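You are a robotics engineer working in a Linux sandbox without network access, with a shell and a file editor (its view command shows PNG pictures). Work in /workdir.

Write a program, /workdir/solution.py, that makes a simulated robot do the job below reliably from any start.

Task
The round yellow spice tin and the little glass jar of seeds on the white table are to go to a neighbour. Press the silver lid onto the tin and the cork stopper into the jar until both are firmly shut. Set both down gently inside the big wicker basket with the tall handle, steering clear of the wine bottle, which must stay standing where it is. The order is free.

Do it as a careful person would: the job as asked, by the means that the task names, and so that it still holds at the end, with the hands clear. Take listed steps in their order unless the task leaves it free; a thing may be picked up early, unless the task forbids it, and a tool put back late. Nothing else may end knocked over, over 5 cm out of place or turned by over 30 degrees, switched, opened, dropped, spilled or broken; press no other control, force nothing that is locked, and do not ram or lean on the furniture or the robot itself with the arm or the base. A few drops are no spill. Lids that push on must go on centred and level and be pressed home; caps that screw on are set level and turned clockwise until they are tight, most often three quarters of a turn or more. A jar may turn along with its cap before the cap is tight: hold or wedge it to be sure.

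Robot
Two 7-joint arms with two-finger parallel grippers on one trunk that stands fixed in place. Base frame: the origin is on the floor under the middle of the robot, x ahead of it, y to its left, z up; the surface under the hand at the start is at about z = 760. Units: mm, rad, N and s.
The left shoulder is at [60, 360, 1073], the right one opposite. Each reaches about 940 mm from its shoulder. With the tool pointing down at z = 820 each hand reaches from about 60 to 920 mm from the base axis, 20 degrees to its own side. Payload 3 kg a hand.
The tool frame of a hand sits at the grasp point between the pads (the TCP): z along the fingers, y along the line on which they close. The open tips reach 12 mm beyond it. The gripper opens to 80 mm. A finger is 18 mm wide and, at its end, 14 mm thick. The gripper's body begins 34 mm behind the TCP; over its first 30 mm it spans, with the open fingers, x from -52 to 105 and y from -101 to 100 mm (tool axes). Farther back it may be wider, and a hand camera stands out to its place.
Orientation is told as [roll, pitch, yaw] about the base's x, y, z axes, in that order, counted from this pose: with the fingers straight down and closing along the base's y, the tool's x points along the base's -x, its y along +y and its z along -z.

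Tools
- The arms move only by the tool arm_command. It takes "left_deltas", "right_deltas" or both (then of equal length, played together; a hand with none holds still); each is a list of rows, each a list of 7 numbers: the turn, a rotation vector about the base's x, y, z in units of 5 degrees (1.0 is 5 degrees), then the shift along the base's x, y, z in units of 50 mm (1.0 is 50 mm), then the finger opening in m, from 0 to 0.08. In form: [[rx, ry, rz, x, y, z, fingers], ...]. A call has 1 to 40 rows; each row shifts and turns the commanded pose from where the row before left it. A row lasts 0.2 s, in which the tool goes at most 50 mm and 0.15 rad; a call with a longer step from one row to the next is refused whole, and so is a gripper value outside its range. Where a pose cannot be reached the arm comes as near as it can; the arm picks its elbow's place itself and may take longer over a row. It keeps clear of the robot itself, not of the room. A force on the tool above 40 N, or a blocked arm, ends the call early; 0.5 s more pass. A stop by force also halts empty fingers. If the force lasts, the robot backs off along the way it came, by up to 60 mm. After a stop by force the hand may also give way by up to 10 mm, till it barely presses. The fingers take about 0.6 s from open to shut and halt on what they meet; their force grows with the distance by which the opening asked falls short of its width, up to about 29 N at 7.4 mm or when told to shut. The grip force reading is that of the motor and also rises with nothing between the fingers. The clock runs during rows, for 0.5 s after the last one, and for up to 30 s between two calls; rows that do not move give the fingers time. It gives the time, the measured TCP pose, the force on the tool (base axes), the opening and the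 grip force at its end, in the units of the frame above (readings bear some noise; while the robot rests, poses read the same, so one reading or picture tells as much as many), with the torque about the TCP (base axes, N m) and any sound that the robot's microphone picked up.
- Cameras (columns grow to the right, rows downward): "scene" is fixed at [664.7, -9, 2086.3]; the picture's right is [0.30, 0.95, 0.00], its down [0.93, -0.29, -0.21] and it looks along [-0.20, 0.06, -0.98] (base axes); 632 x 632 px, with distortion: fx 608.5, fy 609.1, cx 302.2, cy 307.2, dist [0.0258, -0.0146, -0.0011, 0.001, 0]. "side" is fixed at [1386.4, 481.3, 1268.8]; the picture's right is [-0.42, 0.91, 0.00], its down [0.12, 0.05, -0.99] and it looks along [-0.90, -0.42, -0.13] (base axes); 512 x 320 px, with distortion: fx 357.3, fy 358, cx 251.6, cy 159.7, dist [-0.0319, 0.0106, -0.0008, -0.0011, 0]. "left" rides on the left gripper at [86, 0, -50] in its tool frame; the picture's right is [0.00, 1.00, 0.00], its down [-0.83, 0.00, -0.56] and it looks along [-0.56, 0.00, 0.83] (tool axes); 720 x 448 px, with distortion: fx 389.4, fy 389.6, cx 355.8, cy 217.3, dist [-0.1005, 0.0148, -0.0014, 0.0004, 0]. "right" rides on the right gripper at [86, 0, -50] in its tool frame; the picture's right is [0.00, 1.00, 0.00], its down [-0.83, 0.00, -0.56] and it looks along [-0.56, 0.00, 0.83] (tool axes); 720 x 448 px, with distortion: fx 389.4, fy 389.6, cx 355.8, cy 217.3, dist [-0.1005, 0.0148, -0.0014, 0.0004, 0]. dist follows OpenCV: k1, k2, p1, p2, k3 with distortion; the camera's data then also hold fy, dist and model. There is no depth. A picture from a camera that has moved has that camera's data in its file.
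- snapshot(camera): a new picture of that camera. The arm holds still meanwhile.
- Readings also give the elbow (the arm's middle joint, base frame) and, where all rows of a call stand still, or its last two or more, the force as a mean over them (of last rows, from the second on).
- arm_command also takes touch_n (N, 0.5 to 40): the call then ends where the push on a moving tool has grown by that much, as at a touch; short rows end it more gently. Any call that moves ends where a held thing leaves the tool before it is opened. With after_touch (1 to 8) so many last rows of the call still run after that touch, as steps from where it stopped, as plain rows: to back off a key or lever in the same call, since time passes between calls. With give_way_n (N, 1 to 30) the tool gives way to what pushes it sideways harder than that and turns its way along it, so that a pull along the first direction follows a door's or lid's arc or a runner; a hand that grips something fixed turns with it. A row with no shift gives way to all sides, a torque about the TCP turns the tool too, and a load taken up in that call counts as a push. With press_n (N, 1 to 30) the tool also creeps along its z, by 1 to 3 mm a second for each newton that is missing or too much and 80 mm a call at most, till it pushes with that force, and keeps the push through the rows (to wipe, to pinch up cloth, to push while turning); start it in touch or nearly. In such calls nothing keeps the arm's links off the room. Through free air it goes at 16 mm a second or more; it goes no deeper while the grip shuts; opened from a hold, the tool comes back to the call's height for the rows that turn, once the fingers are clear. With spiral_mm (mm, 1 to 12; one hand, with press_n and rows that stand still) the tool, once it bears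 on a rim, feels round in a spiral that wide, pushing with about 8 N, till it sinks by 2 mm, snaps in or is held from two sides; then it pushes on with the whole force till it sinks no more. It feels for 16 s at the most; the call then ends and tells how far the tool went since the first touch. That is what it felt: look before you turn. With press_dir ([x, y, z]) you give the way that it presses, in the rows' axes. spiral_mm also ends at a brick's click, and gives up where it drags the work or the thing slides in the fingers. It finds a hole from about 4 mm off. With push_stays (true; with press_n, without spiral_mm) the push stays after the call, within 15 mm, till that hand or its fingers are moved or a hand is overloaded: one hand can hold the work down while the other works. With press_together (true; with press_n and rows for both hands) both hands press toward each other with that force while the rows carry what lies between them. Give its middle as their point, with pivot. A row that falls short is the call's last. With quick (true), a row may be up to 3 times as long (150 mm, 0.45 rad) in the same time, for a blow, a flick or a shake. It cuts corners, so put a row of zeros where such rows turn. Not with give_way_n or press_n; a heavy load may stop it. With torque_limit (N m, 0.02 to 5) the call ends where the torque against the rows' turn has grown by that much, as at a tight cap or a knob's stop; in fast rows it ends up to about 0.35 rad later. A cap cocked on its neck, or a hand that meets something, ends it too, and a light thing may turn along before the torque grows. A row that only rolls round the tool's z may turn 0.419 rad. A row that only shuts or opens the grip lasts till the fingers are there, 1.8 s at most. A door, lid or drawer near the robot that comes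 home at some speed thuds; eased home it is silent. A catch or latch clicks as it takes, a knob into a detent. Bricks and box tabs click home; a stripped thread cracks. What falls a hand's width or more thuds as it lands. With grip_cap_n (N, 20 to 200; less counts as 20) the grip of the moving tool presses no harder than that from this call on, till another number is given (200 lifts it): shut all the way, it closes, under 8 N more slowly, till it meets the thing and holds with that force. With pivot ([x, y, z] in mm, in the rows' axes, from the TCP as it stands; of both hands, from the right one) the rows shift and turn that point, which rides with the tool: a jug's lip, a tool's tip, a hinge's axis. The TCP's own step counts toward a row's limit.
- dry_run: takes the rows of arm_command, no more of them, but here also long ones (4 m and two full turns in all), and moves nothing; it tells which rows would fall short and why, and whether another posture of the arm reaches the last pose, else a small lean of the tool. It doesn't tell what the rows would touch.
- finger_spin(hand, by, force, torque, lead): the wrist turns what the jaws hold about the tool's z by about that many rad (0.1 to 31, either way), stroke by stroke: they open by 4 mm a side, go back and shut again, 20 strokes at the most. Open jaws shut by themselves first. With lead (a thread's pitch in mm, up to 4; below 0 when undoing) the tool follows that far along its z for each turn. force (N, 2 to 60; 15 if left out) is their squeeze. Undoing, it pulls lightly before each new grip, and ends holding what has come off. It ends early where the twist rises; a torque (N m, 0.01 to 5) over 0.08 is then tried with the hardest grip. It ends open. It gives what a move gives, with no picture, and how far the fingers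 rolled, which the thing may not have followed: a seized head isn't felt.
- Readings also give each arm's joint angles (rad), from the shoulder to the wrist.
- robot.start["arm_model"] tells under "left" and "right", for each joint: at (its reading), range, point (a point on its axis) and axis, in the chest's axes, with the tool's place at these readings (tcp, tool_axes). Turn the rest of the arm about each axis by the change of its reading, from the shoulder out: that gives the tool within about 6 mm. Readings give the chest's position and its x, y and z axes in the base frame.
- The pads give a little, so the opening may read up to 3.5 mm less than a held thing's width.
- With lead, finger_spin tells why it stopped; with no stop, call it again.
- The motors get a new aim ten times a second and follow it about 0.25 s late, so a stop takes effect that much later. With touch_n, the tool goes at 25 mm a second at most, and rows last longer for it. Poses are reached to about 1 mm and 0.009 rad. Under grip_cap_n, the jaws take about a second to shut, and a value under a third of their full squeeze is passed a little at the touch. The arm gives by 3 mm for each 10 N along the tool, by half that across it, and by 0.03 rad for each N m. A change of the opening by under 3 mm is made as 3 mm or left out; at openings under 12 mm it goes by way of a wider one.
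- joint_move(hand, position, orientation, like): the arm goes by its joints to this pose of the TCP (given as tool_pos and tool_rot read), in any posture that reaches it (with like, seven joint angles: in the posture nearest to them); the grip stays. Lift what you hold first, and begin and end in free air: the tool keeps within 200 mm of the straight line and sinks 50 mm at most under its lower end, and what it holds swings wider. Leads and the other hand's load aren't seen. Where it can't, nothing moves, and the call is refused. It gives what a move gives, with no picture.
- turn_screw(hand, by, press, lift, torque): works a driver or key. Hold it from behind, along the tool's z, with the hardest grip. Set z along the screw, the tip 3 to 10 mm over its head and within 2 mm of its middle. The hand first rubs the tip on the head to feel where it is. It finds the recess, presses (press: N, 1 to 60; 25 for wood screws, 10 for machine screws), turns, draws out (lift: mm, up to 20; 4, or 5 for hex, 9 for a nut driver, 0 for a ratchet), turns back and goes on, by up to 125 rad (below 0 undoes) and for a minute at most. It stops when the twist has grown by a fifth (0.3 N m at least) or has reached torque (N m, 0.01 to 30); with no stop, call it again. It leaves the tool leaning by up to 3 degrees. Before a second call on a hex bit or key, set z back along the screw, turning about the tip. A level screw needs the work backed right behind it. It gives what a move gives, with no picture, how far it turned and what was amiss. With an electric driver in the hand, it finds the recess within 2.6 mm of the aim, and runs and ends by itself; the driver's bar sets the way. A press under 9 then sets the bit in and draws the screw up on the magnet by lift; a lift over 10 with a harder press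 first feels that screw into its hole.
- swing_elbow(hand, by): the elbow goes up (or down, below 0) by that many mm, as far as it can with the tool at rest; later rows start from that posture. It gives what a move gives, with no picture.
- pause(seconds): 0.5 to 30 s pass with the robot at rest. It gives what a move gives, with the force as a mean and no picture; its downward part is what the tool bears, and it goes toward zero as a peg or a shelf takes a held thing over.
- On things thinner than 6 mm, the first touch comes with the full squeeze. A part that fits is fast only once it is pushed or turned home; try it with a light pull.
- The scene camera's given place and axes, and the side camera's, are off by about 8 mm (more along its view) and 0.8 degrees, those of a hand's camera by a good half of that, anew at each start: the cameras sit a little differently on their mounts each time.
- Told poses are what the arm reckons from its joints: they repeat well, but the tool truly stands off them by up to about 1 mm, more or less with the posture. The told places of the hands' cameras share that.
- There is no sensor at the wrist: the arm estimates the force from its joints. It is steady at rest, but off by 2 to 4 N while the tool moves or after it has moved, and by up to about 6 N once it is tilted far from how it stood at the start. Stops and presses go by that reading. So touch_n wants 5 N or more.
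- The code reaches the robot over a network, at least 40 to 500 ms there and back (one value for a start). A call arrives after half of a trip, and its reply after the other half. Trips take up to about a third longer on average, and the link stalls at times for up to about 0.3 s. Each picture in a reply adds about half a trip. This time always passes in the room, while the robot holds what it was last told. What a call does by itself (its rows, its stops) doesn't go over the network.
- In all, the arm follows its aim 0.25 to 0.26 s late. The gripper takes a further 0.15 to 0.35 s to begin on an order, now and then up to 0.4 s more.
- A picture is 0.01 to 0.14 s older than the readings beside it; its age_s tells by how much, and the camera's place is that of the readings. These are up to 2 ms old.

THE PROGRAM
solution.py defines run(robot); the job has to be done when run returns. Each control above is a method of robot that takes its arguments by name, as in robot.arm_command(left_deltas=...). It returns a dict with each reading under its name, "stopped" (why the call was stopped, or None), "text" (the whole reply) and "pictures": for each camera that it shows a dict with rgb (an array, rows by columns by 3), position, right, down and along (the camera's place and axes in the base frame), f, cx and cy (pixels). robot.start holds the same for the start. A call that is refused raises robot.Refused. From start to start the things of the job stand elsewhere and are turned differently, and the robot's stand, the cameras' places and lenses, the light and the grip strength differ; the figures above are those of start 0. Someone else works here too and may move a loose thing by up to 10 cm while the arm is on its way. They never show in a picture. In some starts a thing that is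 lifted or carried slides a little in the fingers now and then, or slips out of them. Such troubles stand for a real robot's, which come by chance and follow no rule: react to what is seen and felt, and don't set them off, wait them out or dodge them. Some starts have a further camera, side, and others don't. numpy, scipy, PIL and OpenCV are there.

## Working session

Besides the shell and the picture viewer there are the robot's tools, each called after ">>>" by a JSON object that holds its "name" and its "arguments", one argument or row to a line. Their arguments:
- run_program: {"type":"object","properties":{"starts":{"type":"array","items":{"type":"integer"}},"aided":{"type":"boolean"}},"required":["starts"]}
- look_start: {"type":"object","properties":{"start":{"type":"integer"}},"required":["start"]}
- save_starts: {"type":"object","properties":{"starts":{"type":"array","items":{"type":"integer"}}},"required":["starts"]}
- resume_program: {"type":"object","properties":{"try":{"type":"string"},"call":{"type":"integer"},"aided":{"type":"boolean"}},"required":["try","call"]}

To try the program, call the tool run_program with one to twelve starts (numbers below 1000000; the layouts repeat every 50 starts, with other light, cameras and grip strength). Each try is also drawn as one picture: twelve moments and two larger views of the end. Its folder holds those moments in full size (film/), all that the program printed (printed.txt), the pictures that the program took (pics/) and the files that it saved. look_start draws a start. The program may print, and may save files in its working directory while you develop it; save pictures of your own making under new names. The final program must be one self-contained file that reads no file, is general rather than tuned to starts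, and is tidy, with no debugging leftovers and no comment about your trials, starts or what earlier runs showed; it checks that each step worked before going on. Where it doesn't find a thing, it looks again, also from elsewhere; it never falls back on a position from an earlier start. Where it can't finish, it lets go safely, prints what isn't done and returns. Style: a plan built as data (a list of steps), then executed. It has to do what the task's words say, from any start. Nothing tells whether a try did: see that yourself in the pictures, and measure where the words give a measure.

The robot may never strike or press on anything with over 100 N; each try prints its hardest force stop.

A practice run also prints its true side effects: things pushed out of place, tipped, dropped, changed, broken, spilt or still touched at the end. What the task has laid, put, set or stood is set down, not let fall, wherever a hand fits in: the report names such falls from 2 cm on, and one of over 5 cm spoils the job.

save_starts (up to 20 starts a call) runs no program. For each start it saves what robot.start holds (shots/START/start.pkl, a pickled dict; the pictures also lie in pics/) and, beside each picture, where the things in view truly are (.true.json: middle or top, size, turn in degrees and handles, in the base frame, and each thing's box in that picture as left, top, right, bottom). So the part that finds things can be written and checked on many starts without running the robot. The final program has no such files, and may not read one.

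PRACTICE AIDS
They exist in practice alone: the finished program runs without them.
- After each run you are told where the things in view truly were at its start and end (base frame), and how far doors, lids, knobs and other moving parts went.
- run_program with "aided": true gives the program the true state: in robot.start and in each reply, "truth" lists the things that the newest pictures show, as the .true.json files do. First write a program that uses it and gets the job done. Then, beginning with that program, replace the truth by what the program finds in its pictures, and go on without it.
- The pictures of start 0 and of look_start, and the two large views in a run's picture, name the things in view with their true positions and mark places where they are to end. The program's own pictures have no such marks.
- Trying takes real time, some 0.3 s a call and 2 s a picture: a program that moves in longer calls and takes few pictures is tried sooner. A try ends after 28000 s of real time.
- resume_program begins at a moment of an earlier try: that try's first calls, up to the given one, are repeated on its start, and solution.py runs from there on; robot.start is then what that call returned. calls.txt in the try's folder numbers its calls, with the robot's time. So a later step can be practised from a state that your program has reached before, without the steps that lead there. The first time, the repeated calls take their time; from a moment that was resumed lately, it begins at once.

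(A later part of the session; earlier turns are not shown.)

```bash
cd /workdir; cat src/20_kin.py src/30_arm.py
```

```text
# ---------------------------------------------------------------- arm model

def ball_row(a, b, radius, step):
    """Balls (x, y, z, radius) strung from a to b."""
    count = int(np.ceil(np.linalg.norm(np.subtract(b, a)) / step)) + 1
    return [[*p, radius] for p in np.linspace(a, b, count)]


def hand_balls():
    """Palm, camera and flange as balls in the tool frame."""
    balls = []
    for x, z, radius in ((-9, -46, 12), (9, -46, 12), (0, -64, 22), (0, -84, 24)):
        balls += ball_row((x, radius - 103, z), (x, 103 - radius, z), radius, 1.1 * radius)
    for y in (-7, 7):
        balls += [[x, y, z, 12] for x, z in ((-41, -60), (-41, -80), (84, -50), (95, -57), (86, -66))]
    balls += ball_row((30, 0, -90), (70, 0, -68), 11, 14)
    balls += ball_row((0, 0, -112), (0, 0, -150), 46, 19)
    balls += ball_row((0, -50, -106), (0, -93, -106), 12, 15)
    balls += ball_row((0, 45, -126), (0, 66, -126), 28, 21)
    return np.array(balls)


def finger_balls(opening):
    balls = []
    for side in (-1, 1):
        y = side * opening / 2
        balls += [[x, y + side * 7, z, 7] for x in (-3, 3) for z in (5, -5)]
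        balls += [[0, y + side * 13, -17, 11], [0, y + side * 16, -28, 11]]
    return np.array(balls)


def piece_balls(radius, bottom, top):
    """Balls round an upright piece that reaches from one height to another."""
    return np.array([[(radius - 6) * np.cos(a), (radius - 6) * np.sin(a), z, 7.5]
                     for a in np.arange(8) * np.pi / 4 for z in np.linspace(bottom + 5, top - 5, 3)])


NO_BALLS = np.zeros((0, 4))
HAND_BALLS = hand_balls()
# Wrist and forearm: x runs outward along the link, y along the wrist's bending axis.
WRIST_BALLS = np.array(ball_row((88, 0, 45), (88, 0, -36), 46, 21) + [[44, 0, 0, 50], [0, -5, 0, 50], [0, 19, 0, 49]])
FOREARM_BALLS = np.array(ball_row((0, -30, 0), (0, -81, 0), 52, 18) + ball_row((-45, -90, 0), (-165, -76, 0), 40, 25)
                         + ball_row((-215, -15, 0), (-384, 0, 0), 62, 45) + [[-384, 0, 82, 70]])


class Kinematics:
    """One arm's chain; all methods take a batch of joint vectors."""

    EASY_LOW = np.array([-2.3, -9, -1.7, 0.55, -9, -9, -9])
    EASY_HIGH = np.array([2.3, 9, 1.7, 2.86, 9, 9, 9])

    def __init__(self, model, chest, chest_axes, mirrored):
        self.flip = np.array([1.0, -1.0 if mirrored else 1.0, 1.0])
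        to_base = np.array(chest_axes).T
        self.zero = np.array(model["at"])
        self.low, self.high = np.array(model["range"]).T
        self.points = np.array(model["point"]) @ to_base.T + chest
        self.axes = unit(np.array(model["axis"]) @ to_base.T)
        self.tcp = to_base @ model["tcp"] + chest
        self.tool = to_base @ np.array(model["tool_axes"]).T
        wrist, bend = self.points[5], self.axes[5]
        along = self.axes[4] * np.sign(self.axes[4] @ (wrist - self.points[3]))
        out = unit(self.points[6] - wrist - self.tool[:, 2] * (self.tool[:, 2] @ (self.points[6] - wrist)))
        normal = np.cross(along, bend)
        normal *= np.sign(normal @ (self.points[3] - wrist))
        self.forearm = wrist + FOREARM_BALLS[:, :3] * self.flip @ np.array([along, bend, normal])
        self.wrist = wrist + WRIST_BALLS[:, :3] * self.flip @ np.array([out, bend, self.tool[:, 2]])
        self.shoulder = self.points[0, :2]
        self.skew = np.array([np.cross(np.eye(3), a) for a in self.axes])

    def chain(self, q):
        """The motion (rotation, shift) of every link away from the model's posture."""
        rot, shift, links = np.eye(3)[None], np.zeros((1, 3)), []
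        for i, k in enumerate(self.skew):
            a = (q[:, i] - self.zero[i])[:, None, None]
            own = np.eye(3) + np.sin(a) * k + (1 - np.cos(a)) * (k @ k)
            shift = shift + (rot @ (self.points[i] - own @ self.points[i])[..., None])[..., 0]
            rot = rot @ own
            links.append((rot, shift))
        return links

    def balls(self, q, tool_balls):
        """Centres and radii of the balls that cover forearm, wrist and the given tool parts."""
        links = self.chain(q)
        parts = ((4, self.forearm), (5, self.wrist), (6, self.tcp + tool_balls[:, :3] * self.flip @ self.tool.T))
        centres = [p @ links[i][0].transpose(0, 2, 1) + links[i][1][:, None] for i, p in parts]
        return np.concatenate(centres, 1), np.r_[FOREARM_BALLS[:, 3], WRIST_BALLS[:, 3], tool_balls[:, 3]]

    def follow(self, q, poses, rounds=2, lean=None):
        """Least-motion joints for the poses (with that lean of the elbow), and by how much (mm) they miss them."""
        wanted = axes_of(poses)
        for done in range(rounds + 1):
            links = self.chain(q)
            rot, shift = links[-1]
            tcp = rot @ self.tcp + shift
            twist = Rotation.from_matrix(wanted @ (rot @ self.tool).transpose(0, 2, 1)).as_rotvec()
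            miss = np.c_[poses[:, :3] - tcp, 300 * twist]
            if done == rounds:
                return q, np.linalg.norm(miss, axis=1)
            axes = np.stack([r @ a for (r, _), a in zip(links, self.axes)], 1)
            points = np.stack([r @ p + s for (r, s), p in zip(links, self.points)], 1)
            jac = np.concatenate([np.cross(axes, tcp[:, None] - points), 300 * axes], 2)
            if lean is not None:
                leaning = np.cross(axes, axes[:, 3:4])[..., 2:] * (np.arange(7) < 3)[:, None]
                jac, miss = np.concatenate([jac, 300 * leaning], 2), np.c_[miss, 300 * (lean - axes[:, 3, 2])]
            square = jac.transpose(0, 2, 1) @ jac + 100 * np.eye(miss.shape[1])
            step = (jac @ np.linalg.solve(square, miss[..., None]))[..., 0]
            step /= np.maximum(1, np.abs(step).max(1, keepdims=True) / 0.4)
            q = np.clip(q + step, self.low, self.high)

    def bearing(self, places):
        return np.arctan2(places[..., 1] - self.shoulder[1], places[..., 0] - self.shoulder[0])

    def at_ease(self, place):
        """The place in the same direction from the shoulder at an easy reach."""
        away = place[:2] - self.shoulder
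        return self.shoulder + unit(away) * np.clip(np.linalg.norm(away), 430, 500)

    def posture(self, poses, lean):
        """Joints for the poses with the elbow up, leaning as asked."""
        bearing = self.bearing(poses)
        q = np.tile([0.0, 0.3, 0.0, 1.8, 0.0, 1.0, 0.0], (len(poses), 1))
        q[:, 0] = -self.flip[1] * bearing
        q[:, 6] = wrap(self.flip[1] * (poses[:, 3] - bearing) + np.pi / 4) - np.pi / 4
        return self.follow(q, poses, 8, lean)[0]

    def slack(self, q):
        """How far the joints are from the ends of the range in which the arm moves as modelled."""
        return np.minimum(q - np.maximum(self.low, self.EASY_LOW), np.minimum(self.high, self.EASY_HIGH) - q).min(1)

    def elbow_lean(self, q):
        """The sine of the angle by which the plane of the arm leans from the vertical."""
        rot, _ = self.chain(q)[2]
        return (rot @ self.axes[3])[:, 2]


# ---------------------------------------------------------------- moving an arm

class Arm:
    """One arm: tries ways out on its model, then drives the best one."""

    LEAST_ROOM = 8.0
    PARK = {"left": (300.0, 680.0, 1280.0, 0.0, 0.0), "right": (300.0, -640.0, 1280.0, 0.0, 0.0)}

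    def __init__(self, robot, side, world):
        self.robot, self.side, self.world = robot, side, world
        start = robot.start
        self.model = Kinematics(start["arm_model"][side], np.array(start["chest position"]), start["chest axes"],
                                mirrored=side == "right")
        self.opening, self.pose = 80.0, np.zeros(5)
        self.retreat = []  # the poses that lead out of a tight place
        self.load = None  # the piece in the fingers
        self.load_foot, self.load_frame = np.zeros(3), np.eye(3)  # how it sits, in the tool frame
        self.load_pixel = None  # where the hand's camera saw it when it was taken
        self.load_tilt = 0.0  # the tilt at which it was taken
        self.note(start)

    def note(self, reply):
        """Take over the readings of a reply."""
        self.joints = np.array(reply[self.side + "_joint angles"])
        self.width, self.squeeze = reply[self.side + "_grip_width"], reply[self.side + "_grasp_force"]
        self.axes = Rotation.from_euler("xyz", reply[self.side + "_tool_rot"]).as_matrix() @ FINGERS_DOWN
        yaw = self.pose[3] + wrap(np.arctan2(-self.axes[0, 1], self.axes[1, 1]) - self.pose[3])
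        self.pose = np.r_[reply[self.side + "_tool_pos"], yaw, np.arctan2(self.axes[2, 0], -self.axes[2, 2])]

    def in_tool(self, point):
        return (point - self.pose[:3]) @ self.axes

    def load_place(self):
        return self.pose[:3] + self.axes @ self.load_foot, self.axes @ self.load_frame

    def balls(self):
        """Balls round the hand and its load, in the tool frame."""
        load = NO_BALLS
        if self.load:
            sag = SAG if self.load in CAP_OF and self.world.upright(self.load) else 0.0
            load = piece_balls(self.load.radius, -sag, self.world.height(self.load))
            load[:, :3] = self.load_foot + load[:, :3] @ self.load_frame.T
        return np.vstack([HAND_BALLS, finger_balls(self.width), load])

    def finger_blocks(self):
        """Convex bodies round the fingers, for leaving them out of the hand's pictures."""
        profiles = ((10, ((-1, 13), (15, 13), (-1, -10), (18, -10))), (12, ((4, -8), (20, -8), (4, -34), (30, -34))))
        blocks = [[[x, side * (self.width / 2 + y), z] for x in (-half, half) for y, z in corners]
                  for side in (-1, 1) for half, corners in profiles]
        return self.pose[:3] + np.array(blocks) @ self.axes.T

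    def bulk(self):
        """Convex bodies round the whole arm, for leaving it out of other pictures."""
        centres, radii = self.model.balls(self.joints[None], self.balls())
        upper_arm = ball_row(self.model.points[1], centres[0, len(FOREARM_BALLS) - 1], 85, 60)
        return [row[:3] + (row[3] + 8) * BALL for row in np.vstack([np.c_[centres[0], radii], upper_arm])]

    # -- planning

    def trace(self, joints, ways, hand, skip=(), hanging=NO_BALLS):
        """Follow ways (rows of poses) on the model: the room on each leg, the strain on the arm, its last joints."""
        rooms, slack, missed = [], np.inf, 0.0
        for start, end in zip(ways.swapaxes(0, 1), ways.swapaxes(0, 1)[1:]):
            room = np.inf
            for share in np.linspace(0, 1, int(travel(end - start).max() / 32) + 2)[bool(rooms):]:
                poses = start + share * (end - start)
                joints, miss = self.model.follow(joints, poses)
                slack, missed = np.minimum(slack, self.model.slack(joints)), np.maximum(missed, miss)
                centres, radii = self.model.balls(joints, hand)
                room = np.minimum(room, (centres[..., 2] - radii)[:, radii > 11].min(1) - TABLE + 10)
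                centres = np.concatenate([centres, poses[:, None, :3] + hanging[:, :3]], 1)
                room = np.minimum(room, (self.world.distance(centres, skip) - np.r_[radii, hanging[:, 3]]).min(1))
            rooms.append(room)
        strain = np.exp(-slack / 0.15) + 10 * np.maximum(missed - 3, 0) + 1000 * np.maximum(0.05 - slack, 0)
        return np.array(rooms).T, strain, joints

    @staticmethod
    def awkwardness(rooms, strain):
        return 12 * np.exp(-np.maximum(rooms, -20) / 14).sum(1) + 6 * strain

    @staticmethod
    def winding(joints, wrist):
        """The cost of ending with a twisted upper arm, or with the last joint far from where it is wanted next."""
        return 2 * joints[:, 2] ** 2 + (0 if wrist is None else 2.5 * np.abs(joints[:, 6] - wrist))

    def unease(self, poses, piece):
        """How awkward it is to handle a piece at each pose with the elbow up; infinite where it will not do."""
        hand = np.vstack([HAND_BALLS, finger_balls(2 * piece.radius + APPROACH)])
        rooms, strain, _ = self.trace(self.model.posture(poses, 0.0), np.stack([poses, backed(poses, 60)], 1), hand, [piece])
        return np.where((rooms[:, 0] > self.LEAST_ROOM + 3) & (strain < 0.6), self.awkwardness(rooms, strain), np.inf)

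    def can_follow(self, way, skip):
        """Whether the arm, in its present posture, keeps clear of everything along a way that begins here."""
        way = way + [0, 0, 0, self.pose[3] + wrap(way[0, 3] - self.pose[3]) - way[0, 3], 0]
        rooms, strain, _ = self.trace(self.joints[None], way[None], self.balls(), skip)
        return rooms.min() >= self.LEAST_ROOM - 2 and strain < 5 and self.reaches(way)

    def reaches(self, way):
        reply = self.robot.dry_run(**{self.side + "_deltas": self.rows(way, 400, 0.5)[:40]})
        return "fall short" not in reply["text"]

    def ways_to(self, tails):
        """Ways from here to each tail (a row of poses): level or sloping, straight or bent, and either way round."""
        here, ways = self.pose, []
        for tail in tails:
            near = wrap(tail[0][3] - here[3])
            for swing in {near, near - 2 * np.pi * np.sign(near)} if abs(near) > 1 else {near}:
                goal = np.array(tail) + [0, 0, 0, here[3] + swing - tail[0][3], 0]
                first, last = here[2], goal[0, 2]
                low, mean, high = max(first, last), (first + last) / 2, max(first, last, TABLE + 440)
                profiles = (low, low + 120, high, (first + 50, mean + 50, last + 50), (first, mean + 25, last + 50),
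                            (first, first, last + 50), (first + 50, high, high), (high, high, last + 50))
                for heights, eased in itertools.product(profiles, (False, True)):
                    over = np.array([here, (here + goal[0]) / 2, goal[0]])
                    over[:, 2] = heights
                    if eased:
                        over[1, :2] = self.model.at_ease(over[1])
                    ways.append(np.vstack([here, over, goal]))
        return np.array(ways)

    def choose(self, tails, skip=(), least_room=LEAST_ROOM, wrist=None, must=False):
        """The best way to one of the tails, leaving the last joint near wrist; None if none is good, unless it must go."""
        ways, hand = self.ways_to(tails), self.balls()
        rooms, strain, joints = self.trace(np.tile(self.joints, (len(ways), 1)), ways, hand, skip)
        heights = (ways[:, 1:, 2] + ways[:, :-1, 2]) / 2 - TABLE
        effort = travel(np.diff(ways, axis=1)) * (1 + bool(self.load) * heights / 130)  # a load is best carried low
        cost = effort.sum(1) / 200 + self.awkwardness(rooms, strain) + self.winding(joints, wrist)
        room_now, strain_now, _ = self.trace(self.joints[None], np.array([[self.pose, self.pose]]), hand, skip)
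        clear = ((rooms[:, 1:].min(1) >= min(least_room, max(room_now.min() - 2, 5)))
                 & (rooms[:, 0] >= min(self.LEAST_ROOM, room_now.min() - 2)) & (rooms[:, -1] >= least_room))
        good = clear & (strain < strain_now + 2)
        for best in np.flatnonzero(good)[np.argsort(cost[good])][:12]:
            if self.reaches(ways[best][1:]):
                return ways[best][1:]
        return ways[np.lexsort((cost, ~clear))[0]][1:] if must else None

    def entry(self, tails, skip, wrist):
        """The high pose and the posture from which one of the tails is best reached, found by tracing them backward."""
        ways, leans = [], []
        for tail, eased, lean in itertools.product(tails, (False, True), (-0.5, -0.25, 0.0, 0.25, 0.5)):
            head = tail[0]
            top = np.r_[self.model.at_ease(head) if eased else head[:2], max(SAFE_HEIGHT, head[2]), head[3:]]
            ways.append([*tail[::-1], raised(head, 50), top])
            leans.append(lean)
        ways, leans = np.array(ways), np.array(leans)
        rooms, strain, joints = self.trace(self.model.posture(ways[:, 0], leans), ways, self.balls(), skip)
        best = (self.awkwardness(rooms, strain) + self.winding(joints, wrist) + 4 * leans ** 2).argmin()
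        if strain[best] > 2 or rooms[best].min() < self.LEAST_ROOM:
            raise NoWay(f"the {self.side} arm does not reach its goal")
        return ways[best, -1], joints[best]

    def go(self, tails, skip=(), least_room=LEAST_ROOM, wrist=None):
        """Drive to the first pose of the best tail and return that tail."""
        self.back_out()
        way, count = self.choose(tails, skip, least_room, wrist), len(tails[0])
        if way is None:
            self.swing_to(*self.entry(tails, skip, wrist))
            way = self.choose(tails, skip, least_room, wrist)
        if way is None:
            raise NoWay(f"the {self.side} arm finds no clear way")
        self.move(way[:len(way) - count + 1], step=30 if self.load else 42)
        return way[len(way) - count:]

    # -- driving

    def rows(self, way, step, twist=0.14):
        """Command rows that lead from the measured pose through the poses of a way."""
        rows, pose, axes = [], self.pose, self.axes
        way = np.atleast_2d(way)
        for end in way + [0, 0, 0, 2 * np.pi * np.round((pose[3] - way[0, 3]) / (2 * np.pi)), 0]:
            shift = end - pose
            count = int(np.ceil(max(np.linalg.norm(shift[:3]) / step, np.linalg.norm(shift[3:]) / twist)))
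            for between in np.linspace(pose, end, count + 1)[1:]:
                swing = Rotation.from_matrix(axes_of(between) @ axes.T).as_rotvec()
                rows.append([*np.degrees(swing) / 5, *shift[:3] / count / 50, self.opening / 1000])
                axes = axes_of(between)
            pose = end
        return np.array(rows or [self.still()]).tolist()

    def still(self):
        return [0, 0, 0, 0, 0, 0, self.opening / 1000]

    def send(self, rows, **stops):
        reply = self.robot.arm_command(**{self.side + "_deltas": rows}, **stops)
        self.note(reply)
        self.check_load()
        return reply

    def check_load(self):
        """Raise if the piece has left the fingers; a grip that has gone slack is shut again to make sure."""
        if self.load and self.squeeze < 15:
            self.note(self.robot.arm_command(**{self.side + "_deltas": [self.still()] * 5}))
        if self.load and self.width < CORK.radius:
            piece, self.load = self.load, None
            self.world.foot[piece] = spot(self.pose, 0)
            self.world.tumbled.add(piece)
            raise Trouble(f"the {piece.name} has left the fingers")

    def move(self, way, step=20, **stops):
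        """Follow a way through free air."""
        rows = self.rows(way, step)
        for first in range(0, len(rows), 40):
            stopped = self.send(rows[first:first + 40], **stops)["stopped"]
            if stopped:
                raise Trouble(stopped)
        if np.linalg.norm(self.pose[:3] - np.atleast_2d(way)[-1, :3]) > 20:
            raise Trouble(f"the {self.side} hand fell short of its goal")

    def back_out(self):
        """Leave a tight place by the way that led into it."""
        way = [pose for pose in self.retreat if pose[2] > self.pose[2] + 10]
        if way:
            self.move(way)
        self.retreat = []

    def joint_move(self, pose, joints):
        self.note(self.robot.joint_move(hand=self.side, position=pose[:3].tolist(), like=joints.tolist(),
                                        orientation=[0.0, float(pose[4]), float(wrap(pose[3]))]))
        self.check_load()

    def swing_to(self, pose, joints=None):
        """Rise above everything and go by the joints to a high pose, in that posture or with the elbow up."""
        self.back_out()
        if self.pose[2] < SAFE_HEIGHT - 10:
            places = np.linspace(self.pose[:2], self.model.at_ease(self.pose), 3)
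            tops = [[np.r_[xy, SAFE_HEIGHT, self.pose[3] + swing, self.pose[4]]] for xy in places for swing in (-0.6, 0, 0.6)]
            self.move(self.choose(tops, must=True), 36)
        self.joint_move(pose, self.model.posture(pose[None], 0.0)[0] if joints is None else joints)

    def take_posture(self, joints):
        """Swing the elbow toward the given joints while the tool stays where it is."""
        hops, pose = int(np.abs(joints - self.joints).max() / 0.6 + 0.93), self.pose.copy()
        stops = self.model.follow(np.linspace(self.joints, joints, hops + 1), np.tile(pose, (hops + 1, 1)), 6)[0]
        for start, end in zip(stops, stops[1:]):
            centres, radii = self.model.balls(np.linspace(start, end, 6), self.balls())
            if (self.world.distance(centres) - radii).min() < self.LEAST_ROOM:
                break
            self.joint_move(pose, end)

    def park(self):
        goal = np.array(self.PARK[self.side])
        if np.linalg.norm(self.pose[:3] - goal[:3]) > 30:
            self.swing_to(goal)

    def fingers(self, opening):
        self.opening = opening
        self.send([self.still()])

    def feel_down(self, lowest):
        """Lower the hand toward a pose till it bears on something, twice at the same height."""
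        touched = np.inf
        for _ in range(8):
            if self.send(self.rows(lowest, 2.0)[:40], touch_n=5.0)["stopped"]:
                if touched - self.pose[2] < 2:
                    return
                touched = self.pose[2]
        raise Trouble(f"the {self.side} hand felt no support where it should")

    def press_till_snap(self):
        """Press straight down, harder each time, and tell whether a snap was heard."""
        return any("snap" in str(self.send([self.still()] * 7, press_n=force, press_dir=[0, 0, -1]).get("heard"))
                   for force in (18, 24, 29))


# ---------------------------------------------------------------- ways into the basket

@dataclass
class Berth:
    """A place on the basket's floor with the way down to it."""
    arm: Arm
    way: np.ndarray  # poses, from above the rim down to the floor
    joints: np.ndarray  # the posture in which to begin
    room: float


class BerthSearch:
    """Breeds ways into the basket that keep the whole arm clear of rim and handle.

    A candidate is a place on the floor (along and across the basket), the hand's yaw and tilt, the elbow's lean
    and the slopes and bend of the way out. Its kind tells which half of the basket it leaves by
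    and which side of the hand faces the handle. With grips (poses), the way ends at one of those instead.
    """

    LOW = np.array([-70, -70, -1.1, 0.0, -0.6, -0.3, -0.6, -60, -60])
    HIGH = np.array([110, 70, 1.1, 0.45, 0.6, 1.0, 0.6, 60, 60])
    RISES = np.array([250.0, 130.0, 45.0, 0.0])

    def __init__(self, arm, pot, inward=0.0, grips=None):
        self.arm, self.pot, self.inward, self.grips = arm, pot, inward, grips
        self.hand = np.vstack([HAND_BALLS, finger_balls(2 * pot.radius + RELEASE)])
        self.hanging = piece_balls(pot.radius, -POT_GRIP - SAG, arm.world.height(pot) - POT_GRIP)

    def ways(self, genes, kinds):
        along, across, yaw, tilt, _, out, aside, bend_out, bend_aside = genes.T
        world = self.arm.world
        facing, flipped = heading(world.frame[BASKET][:, 0]) + np.pi * (kinds % 2), kinds // 2
        place = world.foot[BASKET][:2] @ [1, 1j] + (along + 1j * across) * np.exp(1j * facing)
        ends = np.c_[place.real, place.imag, np.full(len(genes), TABLE + BASKET_FLOOR + POT_GRIP),
                     facing + yaw + np.pi * flipped, tilt * (1 - 2 * flipped)]
        if self.grips is not None:
            ends[:, :4] = self.grips[np.cos(ends[:, 3:4] - self.grips[:, 3]).argmax(1), :4]
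        drift, forward = (out + 1j * aside) * np.exp(1j * facing), np.exp(1j * ends[:, 3])
        back = forward * (drift / forward).real  # the fingers leave the pot without a side step
        steps = np.stack([drift, drift, back, 0 * drift], 1) * self.RISES
        steps[:, 0] += (bend_out + 1j * bend_aside) * np.exp(1j * facing)
        return ends[:, None] + np.stack(np.broadcast_arrays(steps.real, steps.imag, self.RISES, 0.0, 0.0), 2)

    def rate(self, genes, kinds, strict):
        """Scores, rooms, ways and first postures; if strict, they must hold with the elbow a little off as well."""
        arm, ways, lean = self.arm, self.ways(genes, kinds), genes[:, 4]
        last = arm.model.posture(ways[:, -1], lean)
        rooms, strain, joints = arm.trace(last, ways[:, ::-1], self.hand, [self.pot], self.hanging)
        for off in (-0.06, 0.06) if strict else ():
            start = joints + off * np.array([1, 0, -1, 0, 0, 0, 0])
            rooms_down, strain_down, _ = arm.trace(start, ways, self.hand, [self.pot], self.hanging)
            rooms, strain = np.minimum(rooms, rooms_down[:, ::-1]), np.maximum(strain, strain_down)
        room = -4 * np.logaddexp.reduce(-rooms / 4, axis=1) + 3 - 8 * strain
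        twist = (last - joints)[:, 2]  # a twisting upper arm is hard to foresee
        return room - 6 * lean ** 2 - 8 * twist ** 2 - self.inward * genes[:, 0], room, ways, joints

    def best(self, chance):
        genes, kinds = chance.uniform(self.LOW, self.HIGH, (1200, 9)), chance.integers(0, 4, 1200)
        genes[:, 5] = 0.2 + genes[:, 3] + chance.normal(0, 0.15, 1200)
        genes[:, 6:] *= 0.4
        for age, spread in enumerate(np.geomspace(0.14, 0.02, 10)):
            order = np.argsort(-self.rate(genes, kinds, strict=age in (3, 7))[0])
            kept = np.sort(np.concatenate([np.flatnonzero(kinds[order] == kind)[:6] for kind in range(4)]))
            parents = order[np.r_[kept, kept[np.minimum(chance.exponential(9, 260).astype(int), len(kept) - 1)]]]
            genes, kinds = genes[parents], kinds[parents]
            genes[len(kept):] += chance.normal(0, spread, (260, 9)) * (self.HIGH - self.LOW)
            genes = np.clip(genes, self.LOW, self.HIGH)
        score, room, ways, joints = self.rate(genes, kinds, strict=True)
        best = score.argmax()
        return Berth(self.arm, ways[best], joints[best], room[best])
```

```bash
cd /workdir; cat src/40_view.py src/50_eyes.py
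```

```text
# ---------------------------------------------------------------- finding shapes in a picture

@dataclass
class Match:
    """A shape fitted to the edges in a picture."""
    foot: np.ndarray
    frame: np.ndarray
    middle: np.ndarray  # of the outline
    pixel: np.ndarray  # where that lies in the picture
    support: float  # the share of the visible outline that lies on an edge
    visible: float  # the share of the outline that is in view
    on_white: float  # the share of it that has the table's white beside it
    beside: np.ndarray  # the usual tone beside it
    size: float  # how large it looks, as a share of how large it should at its height
    score: float = 0.0


def doubled(normals):
    """Directions with their angles doubled, so that opposite ones agree."""
    return np.c_[normals[:, 0] ** 2 - normals[:, 1] ** 2, 2 * normals[:, 0] * normals[:, 1]]


class View:
    """One picture and where it was taken from."""

    def __init__(self, picture, camera, mount):
        self.picture, self.camera, self.mount = picture, camera, mount
        self.told_axes = np.array([picture[name] for name in ("right", "down", "along")], float)
        self.remount()
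        rgb = np.log(cv2.GaussianBlur(picture["rgb"].astype(np.float32), (0, 0), 0.7) + 16)
        tones = rgb @ np.float32([[1 / 3, 1, 0], [1 / 3, -1, 1], [1 / 3, 0, -1]])
        self.open = np.zeros(rgb.shape[:2], np.uint8)
        self.open[3:-3, 3:-3] = 1
        pixels = self.project(grid(np.arange(380, 860, 6), np.arange(-430, 330, 6), TABLE))
        table = self.sample(tones, pixels[self.shows(pixels)])
        pale = table[(np.abs(table[:, 1] - 0.04) < 0.14) & (np.abs(table[:, 2] - 0.02) < 0.12) & (table[:, 0] > 4.5)]
        self.set_tones(tones - (np.median(pale, 0) if len(pale) > 50 else np.float32([5.3, 0.04, 0.02])), 0.02)

    def set_tones(self, tones, faint):
        dx, dy = (cv2.Sobel(tones, -1, *way, scale=1 / 8) for way in ((1, 0), (0, 1)))
        xx, yy, xy = (dx * dx).sum(2), (dy * dy).sum(2), (dx * dy).sum(2)
        self.grain = np.dstack([xx - yy, 2 * xy]) / (xx + yy + faint ** 2)[..., None]  # edge directions, doubled
        self.tones, self.blurred = tones, {}

    def wicker(self):
        """The same view, showing only how much each pixel is coloured like wicker."""
        _, red, yellow = np.moveaxis(self.tones, 2, 0)
        share = np.clip(np.minimum(yellow - 0.75 * red - 0.04, red - 0.04) / 0.12, 0, 1)
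        share = cv2.morphologyEx(cv2.medianBlur(share, 3), cv2.MORPH_CLOSE, np.ones((7, 7)))
        view = copy.copy(self)
        view.set_tones(np.dstack([cv2.GaussianBlur(share, (0, 0), 1.2) ** 2] * 3), 0.1)
        return view

    def remount(self):
        """Apply the camera's error of place and turn, which is given in its own axes."""
        self.position = self.picture["position"] + self.mount[:3] @ self.told_axes
        self.axes = turn(self.mount[3:]).T @ self.told_axes

    def project(self, points):
        seen = (points - self.position) @ self.axes.T
        depth = np.maximum(seen[..., 2], 1.0)
        x, y = np.clip(seen[..., 0] / depth, -1.6, 1.6), np.clip(seen[..., 1] / depth, -1.6, 1.6)
        k1, k2, p1, p2, k3 = self.picture.get("dist", np.zeros(5))
        r = x * x + y * y
        gain = 1 + r * (k1 + r * (k2 + r * k3))
        x, y = x * gain + 2 * p1 * x * y + p2 * (r + 2 * x * x), y * gain + p1 * (r + 2 * y * y) + 2 * p2 * x * y
        return np.stack([self.picture["cx"] + self.picture["f"] * x,
                         self.picture["cy"] + self.picture.get("fy", self.picture["f"]) * y], -1)

    def depth(self, points):
        return (points - self.position) @ self.axes[2]

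    def scale(self, point):
        """Pixels to the mm at a point."""
        return self.picture["f"] / max(self.depth(point), 40.0)

    @staticmethod
    def sample(image, pixels):
        flat = pixels.reshape(-1, 2).astype(np.float32)
        padded = np.resize(flat, (len(flat) // 1000 + 1, 1000, 2))
        values = cv2.remap(image, padded, None, cv2.INTER_LINEAR).reshape(-1, *image.shape[2:])
        return values[:len(flat)].reshape(pixels.shape[:-1] + image.shape[2:])

    def shows(self, pixels):
        return self.sample(self.open, pixels) > 0

    def is_white(self, pixels):
        """Whether the pixels show the table, in light or shade."""
        lightness, red, yellow = np.moveaxis(self.sample(self.tones, pixels), -1, 0)
        return (lightness > -0.9) & (np.maximum(np.abs(red), np.abs(yellow)) < 0.05 - 0.22 * np.minimum(lightness, -0.3))

    def hide(self, points, margin=1):
        """Leave out the part of the picture that a convex body covers."""
        ahead = points[self.depth(points) > 10]
        if len(ahead):
            hull = cv2.convexHull(self.project(ahead).round().astype(np.int32))
            cv2.polylines(cv2.fillConvexPoly(self.open, hull, 0), [hull], True, 0, 2 * margin)
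            self.blurred = {}

    def outline(self, shape, foot, frame, count):
        """Points along the silhouette of a shape and their outward normals in the picture."""
        clouds = [foot + part @ frame.T for part in shape]
        flats = [self.project(cloud).astype(np.float32) for cloud in clouds]
        hulls = [cv2.convexHull(flat, returnPoints=False)[:, 0] for flat in flats]
        step = sum(cv2.arcLength(flat[hull], True) for flat, hull in zip(flats, hulls)) / count + 1e-6
        front = np.argmin([np.linalg.norm(cloud.mean(0) - self.position) for cloud in clouds])
        points, normals = [], []
        for i, (cloud, flat, hull) in enumerate(zip(clouds, flats, hulls)):
            sides = flat[np.roll(hull, -1)] - flat[hull]
            ends = np.r_[0, np.cumsum(np.linalg.norm(sides, axis=1) + 1e-6)]
            share, side = np.modf(np.interp(np.arange(0, ends[-1], step), ends, np.arange(len(ends))))
            side = side.astype(int) % len(hull)
            on = cloud[hull[side]] + share[:, None] * (cloud[np.roll(hull, -1)[side]] - cloud[hull[side]])
            free = [i == front or cv2.pointPolygonTest(flats[front][hulls[front]], tuple(pixel), False) < 0
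                    for pixel in self.project(on)]
            points.append(on[free])
            normals.append(unit(sides[side][free] @ [[0, -1], [1, 0]] + 1e-9))
        return np.vstack(points), np.vstack(normals)

    def share_shown(self, shape, foot, frame):
        if self.depth(foot + np.vstack(shape) @ frame.T).min() < 20:
            return 0.0
        return self.shows(self.project(self.outline(shape, foot, frame, 44)[0])).mean()

    def scan(self, shape, foot, frame, reach, step):
        """How well the silhouette lies on edges at each place of a square grid round foot: places, scores."""
        points, normals = self.outline(shape, foot, frame, 44)
        ticks = np.arange(-np.ceil(reach / step), np.ceil(reach / step) + 1) * step
        shifts = grid(ticks, ticks)
        blur = max(round(0.45 * step * self.scale(foot)), 1)
        if blur not in self.blurred:
            self.blurred[blur] = cv2.GaussianBlur(self.grain, (0, 0), blur) * self.open[..., None] * np.float32(blur ** 0.5)
        grain = self.sample(self.blurred[blur], self.project(points + shifts[:, :, None]))
        return foot + shifts, (grain * doubled(normals)).sum(3).mean(2)

    def peaks(self, shape, middle, frame, reach, step):
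        """The places within reach of a point, at its height, where the silhouette lies on edges: (score, place)."""
        tiles = int(np.ceil(reach / (20 * step)))
        ticks, corners = (2 * np.arange(tiles) + 1 - tiles) * reach / tiles, np.array([-1, 0, 1]) * reach / tiles
        found = []
        for foot in middle + grid(ticks, ticks).reshape(-1, 3):
            probes = foot + np.vstack([grid(corners, corners).reshape(-1, 3), shape[0][::8] @ frame.T])
            if self.shows(self.project(probes)).any() and self.depth(probes).min() > 20:
                places, scores = self.scan(shape, foot, frame, reach / tiles, step)
                tops = (scores == ndimage.maximum_filter(scores, 7)) & (scores > 0.08)
                found += zip(scores[tops], places[tops])
        return sorted(found, key=lambda peak: -peak[0])

    def fit(self, shape, foot, frame, reach, turns=(0, 0, 0)):
        """Draw a shape onto the edges within reach of it, with that spread of its turns; it keeps its height."""
        start, start_frame, scale = foot, frame, self.scale(foot)
        motion, freedom = np.zeros(6), np.r_[[min(20 / scale, 20)] * 3, turns]
        for span in np.maximum(reach * scale * np.array([1, 1, 0.7, 0.5, 0.35, 0.25, 0.25]), [3, 3, 2.5, 2.5, 2, 2, 2]):
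            points, normals = self.outline(shape, foot, frame, 120)
            pixels = self.project(points)
            offsets, strength = self.edges(pixels, normals, span)
            nudges = [*np.eye(3)[:, None], *(np.cross(axis, points - foot) / 100 for axis in np.eye(3))]
            jac = np.stack([((self.project(points + n) - pixels) * normals).sum(1) for n in nudges], 1)
            jac *= [1, 1, 1, 100, 100, 100] * freedom
            step = np.zeros(6)
            for trust in span * np.array([1, 0.6, 0.4, 0.3]) + 0.3:
                weight = strength / (1 + ((offsets - jac @ step) / trust) ** 2) ** 2 / 8
                step = np.linalg.solve((jac.T * weight) @ jac + np.eye(6), (jac.T * weight) @ offsets - motion)
            motion += step
            foot, frame = start + (motion * freedom)[:3], turn((motion * freedom)[3:]) @ start_frame
        points, normals = self.outline(shape, foot, frame, 120)
        pixels = self.project(points)
        shown, strength = self.shows(pixels), self.edges(pixels, normals, 1.5 + 0.3 * scale)[1]
        outside = pixels + (2 + 3 * scale) * normals
        count, ray = max(shown.sum(), 1), points.mean(0) - self.position
        size = 1 + (start[2] - foot[2]) / min(ray[2], -1.0)
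        return Match(foot + (size - 1) * ray, frame, self.position + size * ray, pixels.mean(0), strength.sum() / count,
                     shown.mean(), (self.is_white(outside) & shown).sum() / count,
                     np.median(self.sample(self.tones, outside), 0), size)

    def edges(self, pixels, normals, span):
        """The offset along each normal to the clearest edge that runs across it, and how clear that is (0 to 1)."""
        ticks = np.arange(-np.ceil(2 * span) - 1, np.ceil(2 * span) + 2) / 2
        lines = pixels[:, None] + ticks[:, None] * normals[:, None]
        tangents = normals[:, None, ::-1] * [1, -1]
        tones = np.mean([self.sample(self.tones, lines + k * tangents) for k in (-1.5, 0, 1.5)], 0)
        slope = np.pad(np.linalg.norm(tones[:, 2:] - tones[:, :-2], axis=2), ((0, 0), (1, 1)), mode="edge")
        peak = (slope[:, 1:-1] > slope[:, :-2]) & (slope[:, 1:-1] > slope[:, 2:])
        best = (peak * np.sqrt(slope[:, 1:-1]) * (1 - 0.5 * (ticks[1:-1] / ticks[-1]) ** 2)).argmax(1) + 1
        before, top, after = (slope[np.arange(len(pixels)), best + k] for k in (-1, 0, 1))
        offsets = ticks[best] + np.clip(0.25 * (after - before) / (2 * top - before - after + 1e-9), -0.5, 0.5)
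        found = pixels + offsets[:, None] * normals
        clear = np.clip((self.sample(self.grain, found) * doubled(normals)).sum(1) * 1.5, 0, 1)
        return offsets, clear * peak.any(1) * self.shows(found) * self.shows(pixels)

    def tones_of(self, shape, foot, frame):
        """The median tone of each part of a shape; None where too little of it shows."""
        clouds = [foot + part @ frame.T for part in shape]
        front = min(clouds, key=lambda cloud: np.linalg.norm(cloud.mean(0) - self.position))
        cover, tones = cv2.convexHull(self.project(front).astype(np.float32)), []
        for cloud in clouds:
            middle = cloud.mean(0)
            pixels = self.project(np.vstack([middle + (cloud[::5] - middle) * share for share in (0.3, 0.55, 0.8)]))
            free = self.shows(pixels) & [cloud is front or cv2.pointPolygonTest(cover, tuple(p), True) < -2 for p in pixels]
            tones.append(np.median(self.sample(self.tones, pixels[free]), 0) if free.mean() > 0.2 else None)
        return tones


# ---------------------------------------------------------------- keeping track of things

class Eyes:
    """Keeps the world up to date from the cameras; a Kalman filter also learns how each sits on its mount."""

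    CAMERAS = ("scene", "left", "right")
    MOUNT_SPREAD = [10, 10, 16, 0.011, 0.011, 0.011] + 2 * [3.5, 3.5, 8, 0.006, 0.006, 0.009]
    TABLE_MIDDLE, TABLE_REACH = (650.0, 0.0), 600.0

    def __init__(self, robot, world, arms):
        self.robot, self.world, self.arms = robot, world, arms
        self.mounts = np.zeros((3, 6))
        self.doubt = np.diag(np.r_[self.MOUNT_SPREAD, np.full(2 * len(THINGS), 100)] ** 2)
        self.weight = dict.fromkeys(THINGS, 0.0)  # of the looks that have gone into each thing's frame
        self.known = set()  # things that a hand's camera has recognised

    def look(self, camera, wanted=()):
        """Take a picture, update the world from it and return what it shows: thing -> match."""
        world, view, seen = self.world, self.view(camera), {}
        missing = {thing for thing in wanted if thing not in world.foot}
        for arm in self.arms:
            if arm.load and arm.side == camera:
                seen.update(self.look_at_load(view, arm))
        for thing in sorted(world.foot, key=lambda thing: np.linalg.norm(world.middle(thing) - view.position)):
            stance = world.foot[thing], world.frame[thing]
            shown = view.share_shown(world.shape(thing), *stance)
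            if shown > 0.3 and thing not in world.tumbled:
                reach = min(8 + 3 * np.sqrt(np.trace(self.expect(view, thing, world.middle(thing))[1])), 40)
                for match in self.matches(view, thing, [stance], reach, expected=thing in self.known)[:1]:
                    seen[thing] = self.record(view, thing, match)
            if thing not in seen and (thing in wanted or shown > 0.75 and thing in PIECES):
                missing.add(thing)
            elif thing not in world.tumbled:
                self.hide(view, thing)
        for group in ([BASKET], [BOTTLE], PIECES):
            seen.update(self.search(view, [thing for thing in group if thing in missing]))
        if camera != "scene":
            self.known.update(thing for thing, match in seen.items() if match.score > 0.6)
        return seen

    def view(self, camera):
        """A new picture, with the robot and the basket's handle left out."""
        picture = self.robot.snapshot(camera=camera)["pictures"][camera]
        view = View(picture, camera, self.mounts[self.CAMERAS.index(camera)])
        for arm in self.arms:
            for cloud in arm.finger_blocks() if arm.side == camera else arm.bulk():
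                view.hide(cloud)
        for cloud in self.world.handle() if BASKET in self.world.foot else ():
            view.hide(cloud)
        return view

    def hide(self, view, thing):
        """Leave a thing out of the picture; the basket stays, since pieces are seen against it."""
        for part in self.world.shape(thing) if thing is not BASKET else ():
            view.hide(self.world.foot[thing] + part @ self.world.frame[thing].T, 3)

    def look_at_load(self, view, arm):
        """See how the piece in the fingers sits, and leave it out of the picture."""
        foot, frame = arm.load_place()
        matches = self.matches(view, arm.load, [(foot, frame)], 7, expected=True)
        for part in self.world.shape(arm.load):
            view.hide((matches[0].foot if matches else foot) + part @ frame.T, 4)
        return {arm.load: match for match in matches[:1]}

    def bare_table(self):
        """Points on the table round which the scene camera sees nothing but its white."""
        view, spots = self.view("scene"), grid(np.arange(400, 830, 35), np.arange(-480, 420, 35), TABLE).reshape(-1, 3)
        pixels = view.project(spots[:, None] + lathe((35, 0), (70, 0)))
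        return spots[(view.shows(pixels) & view.is_white(pixels)).mean(1) > 0.97]

    # -- matching

    def matches(self, view, thing, stances, reach, count=2, expected=False):
        """The likely matches for a thing within reach of the stances (foot, frame), the best first."""
        shape, step = self.world.shape(thing), {BASKET: 12.0, BOTTLE: 6.0}.get(thing, 3.0)
        view = view.wicker() if thing is BASKET else view
        peaks = [(*peak, frame) for foot, frame in stances for peak in view.peaks(shape, foot, frame, reach, step)[:count]]
        matches = []
        for _, foot, frame in sorted(peaks, key=lambda peak: -peak[0])[:count + len(stances)]:
            turning = thing is BASKET or abs(frame[2, 2]) < 0.9
            matches.append(view.fit(shape, foot, frame, 1.2 * step, (0, 0, 0.15 * turning)))
            matches[-1].score = self.rate(view, thing, matches[-1], expected)
        return sorted((match for match in matches if match.score > 0.45), key=lambda match: -match.score)

    def rate(self, view, thing, match, expected):
        """How much a match looks like the thing, from 0 to 1; where it is expected, its outline is nearly enough."""
        world, shape = self.world, self.world.shape(thing)
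        tones = view.tones_of(shape, match.foot, match.frame)
        score = match.support * min(match.visible / (0.35 if expected else 0.6), 1) ** 2 / (1 + ((match.size - 1) / 0.12) ** 4)
        if thing is BASKET:
            return score * (tones[0] is not None and tones[0][0] > 0.4)
        on_floor = (match.foot + np.vstack(shape) @ match.frame.T)[:, 2].min() > TABLE + BASKET_FLOOR / 2
        odd = [0.0 if tone is None else np.sum(((tone - np.clip(tone, part.least_tone, part.most_tone)) / [0.2, 0.06, 0.08]) ** 2)
               for part, tone in zip(world.parts(thing), tones)]
        if thing in world.shut:
            odd[0] = min(odd[0], 0.4)  # the side of a pot may show only its label
            if on_floor and match.frame[2, 2] < 0.9:
                odd[1] = min(odd[1], 0.4)  # a lid on its edge mirrors the wicker
        if expected:
            return score / (1 + 0.1 * sum(odd))
        if on_floor != world.in_basket(match.foot, 0 if on_floor else 15):
            return 0.0
        contrasts = [np.linalg.norm((tone - match.beside) / [0.45, 0.08, 0.12]) for tone in tones if tone is not None]
        stands_out = max(contrasts, default=0.0) if on_floor else match.on_white / 0.7
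        return score / (1 + sum(odd)) * (0.4 + 0.6 * min(stands_out, 1))

    def stances(self, thing, xy):
        """The ways (foot, frame) in which a thing may be resting at a place."""
        world, frames, floors = self.world, [self.world.frame[thing]], [0.0]
        if thing is BASKET:
            frames = [turn(UP * yaw) for yaw in np.arange(12) * np.pi / 12]
        elif thing in world.tumbled:
            ends_differ = thing in CAP_OF  # a cap on its edge keeps the way it was thought to face
            yaws = heading(frames[0][:, 2]) + np.arange(-3, 9 if ends_differ else 3) * np.pi / 6
            frames = [np.eye(3), *(turn(UP * yaw) @ turn([0, np.pi / 2, 0]) for yaw in yaws)]
            frames += [FINGERS_DOWN] * ends_differ
        if thing in PIECES and world.in_basket(spot(xy, 0), 90 if thing in world.tumbled else 0):
            floors.append(BASKET_FLOOR)
        return [(world.rest(thing, xy, frame, floor), frame) for frame in frames for floor in floors]

    def candidates(self, view, thing):
        """Matches for a thing round its last place, or else all over the table, the best first."""
        world = self.world
        if thing in world.foot and thing not in PIECES:  # a half-hidden basket is easily misread
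            return [match for match in self.matches(view, thing, self.stances(thing, world.foot[thing]), 120) if match.score > 0.7]
        if thing in world.foot and thing in self.known:
            areas = [(world.middle(thing), 180 if thing in world.tumbled else 120, 3)]
        else:
            areas = [(self.TABLE_MIDDLE, self.TABLE_REACH, 10)]
            areas += [(world.foot[BASKET], 130, 3)] if thing in world.tumbled else []
        matches = [match for xy, reach, count in areas for match in self.matches(view, thing, self.stances(thing, xy), reach, count)]
        return sorted(matches, key=lambda match: -match.score)

    def search(self, view, things):
        """Look widely for things that are not where they were, giving each place to the one it suits best."""
        world = self.world
        settled = [world.middle(piece) for piece in PIECES if piece in world.foot and piece not in {*things, *world.tumbled}]

        def clash(a, b):
            return np.linalg.norm((a - b)[:2]) < 35

        def worth(choice):
            taken = [match for match in choice if match]
            return -1 if any(clash(a.middle, b.middle) for a, b in itertools.combinations(taken, 2)) else sum(m.score for m in taken)

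        options = [[None] + [match for match in self.candidates(view, thing)
                             if thing is BASKET or not any(clash(match.middle, place) for place in settled)][:3] for thing in things]
        found = {thing: match for thing, match in zip(things, max(itertools.product(*options), key=worth)) if match}
        for thing, match in found.items():
            world.foot.pop(thing, None)
            self.record(view, thing, match)
            self.hide(view, thing)
        return found

    # -- filtering

    @staticmethod
    def slot(thing):
        return slice(18 + 2 * THINGS.index(thing), 20 + 2 * THINGS.index(thing))

    def loosen(self, thing, spread):
        """Take it that a thing is only within that spread of where it is thought to be."""
        slot, self.weight[thing] = self.slot(thing), 0.0
        self.doubt[slot, :] = self.doubt[:, slot] = 0
        self.doubt[slot, slot] = np.eye(2) * spread ** 2

    def expect(self, view, thing, point, sureness=1.0):
        """How the place seen for a thing depends on the unknowns, and its covariance."""
        ray, first = point - view.position, 6 * self.CAMERAS.index(view.camera)
        flatten = np.c_[np.eye(2), -ray[:2] / min(ray[2], -1.0)]
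        link = np.zeros((2, len(self.doubt)))
        link[:, first:first + 6] = -flatten @ np.r_[view.axes, np.cross(view.axes, ray)].T
        link[:, self.slot(thing)] = np.eye(2)
        noise = np.hypot(0.6 + thing.height / 200, 0.4 / view.scale(point)) / sureness
        return link, link @ self.doubt @ link.T + noise ** 2 * flatten @ flatten.T

    def record(self, view, thing, match):
        """Work a match into the places of all things and the cameras' mounts."""
        world, sureness = self.world, min(match.support * match.visible + 0.1, 1) ** 3
        surprise = (match.foot - world.foot.get(thing, match.foot))[:2]
        link, spread = self.expect(view, thing, match.middle, sureness)
        if thing not in world.foot or surprise @ np.linalg.solve(spread, surprise) > 25:
            self.loosen(thing, 100)
            world.foot[thing], surprise = match.foot, np.zeros(2)
            link, spread = self.expect(view, thing, match.middle, sureness)
        self.weight[thing] += sureness ** 2
        swing = Rotation.from_matrix(match.frame @ world.frame[thing].T).as_rotvec()
        world.frame[thing] = turn(swing * sureness ** 2 / self.weight[thing]) @ world.frame[thing]
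        gain = self.doubt @ link.T @ np.linalg.inv(spread)
        change = gain @ surprise
        self.doubt -= gain @ spread @ gain.T
        self.mounts += change[:18].reshape(3, 6)
        for other in world.foot:
            world.foot[other] = world.foot[other] + np.r_[change[self.slot(other)], 0]
        view.remount()
        return match
```

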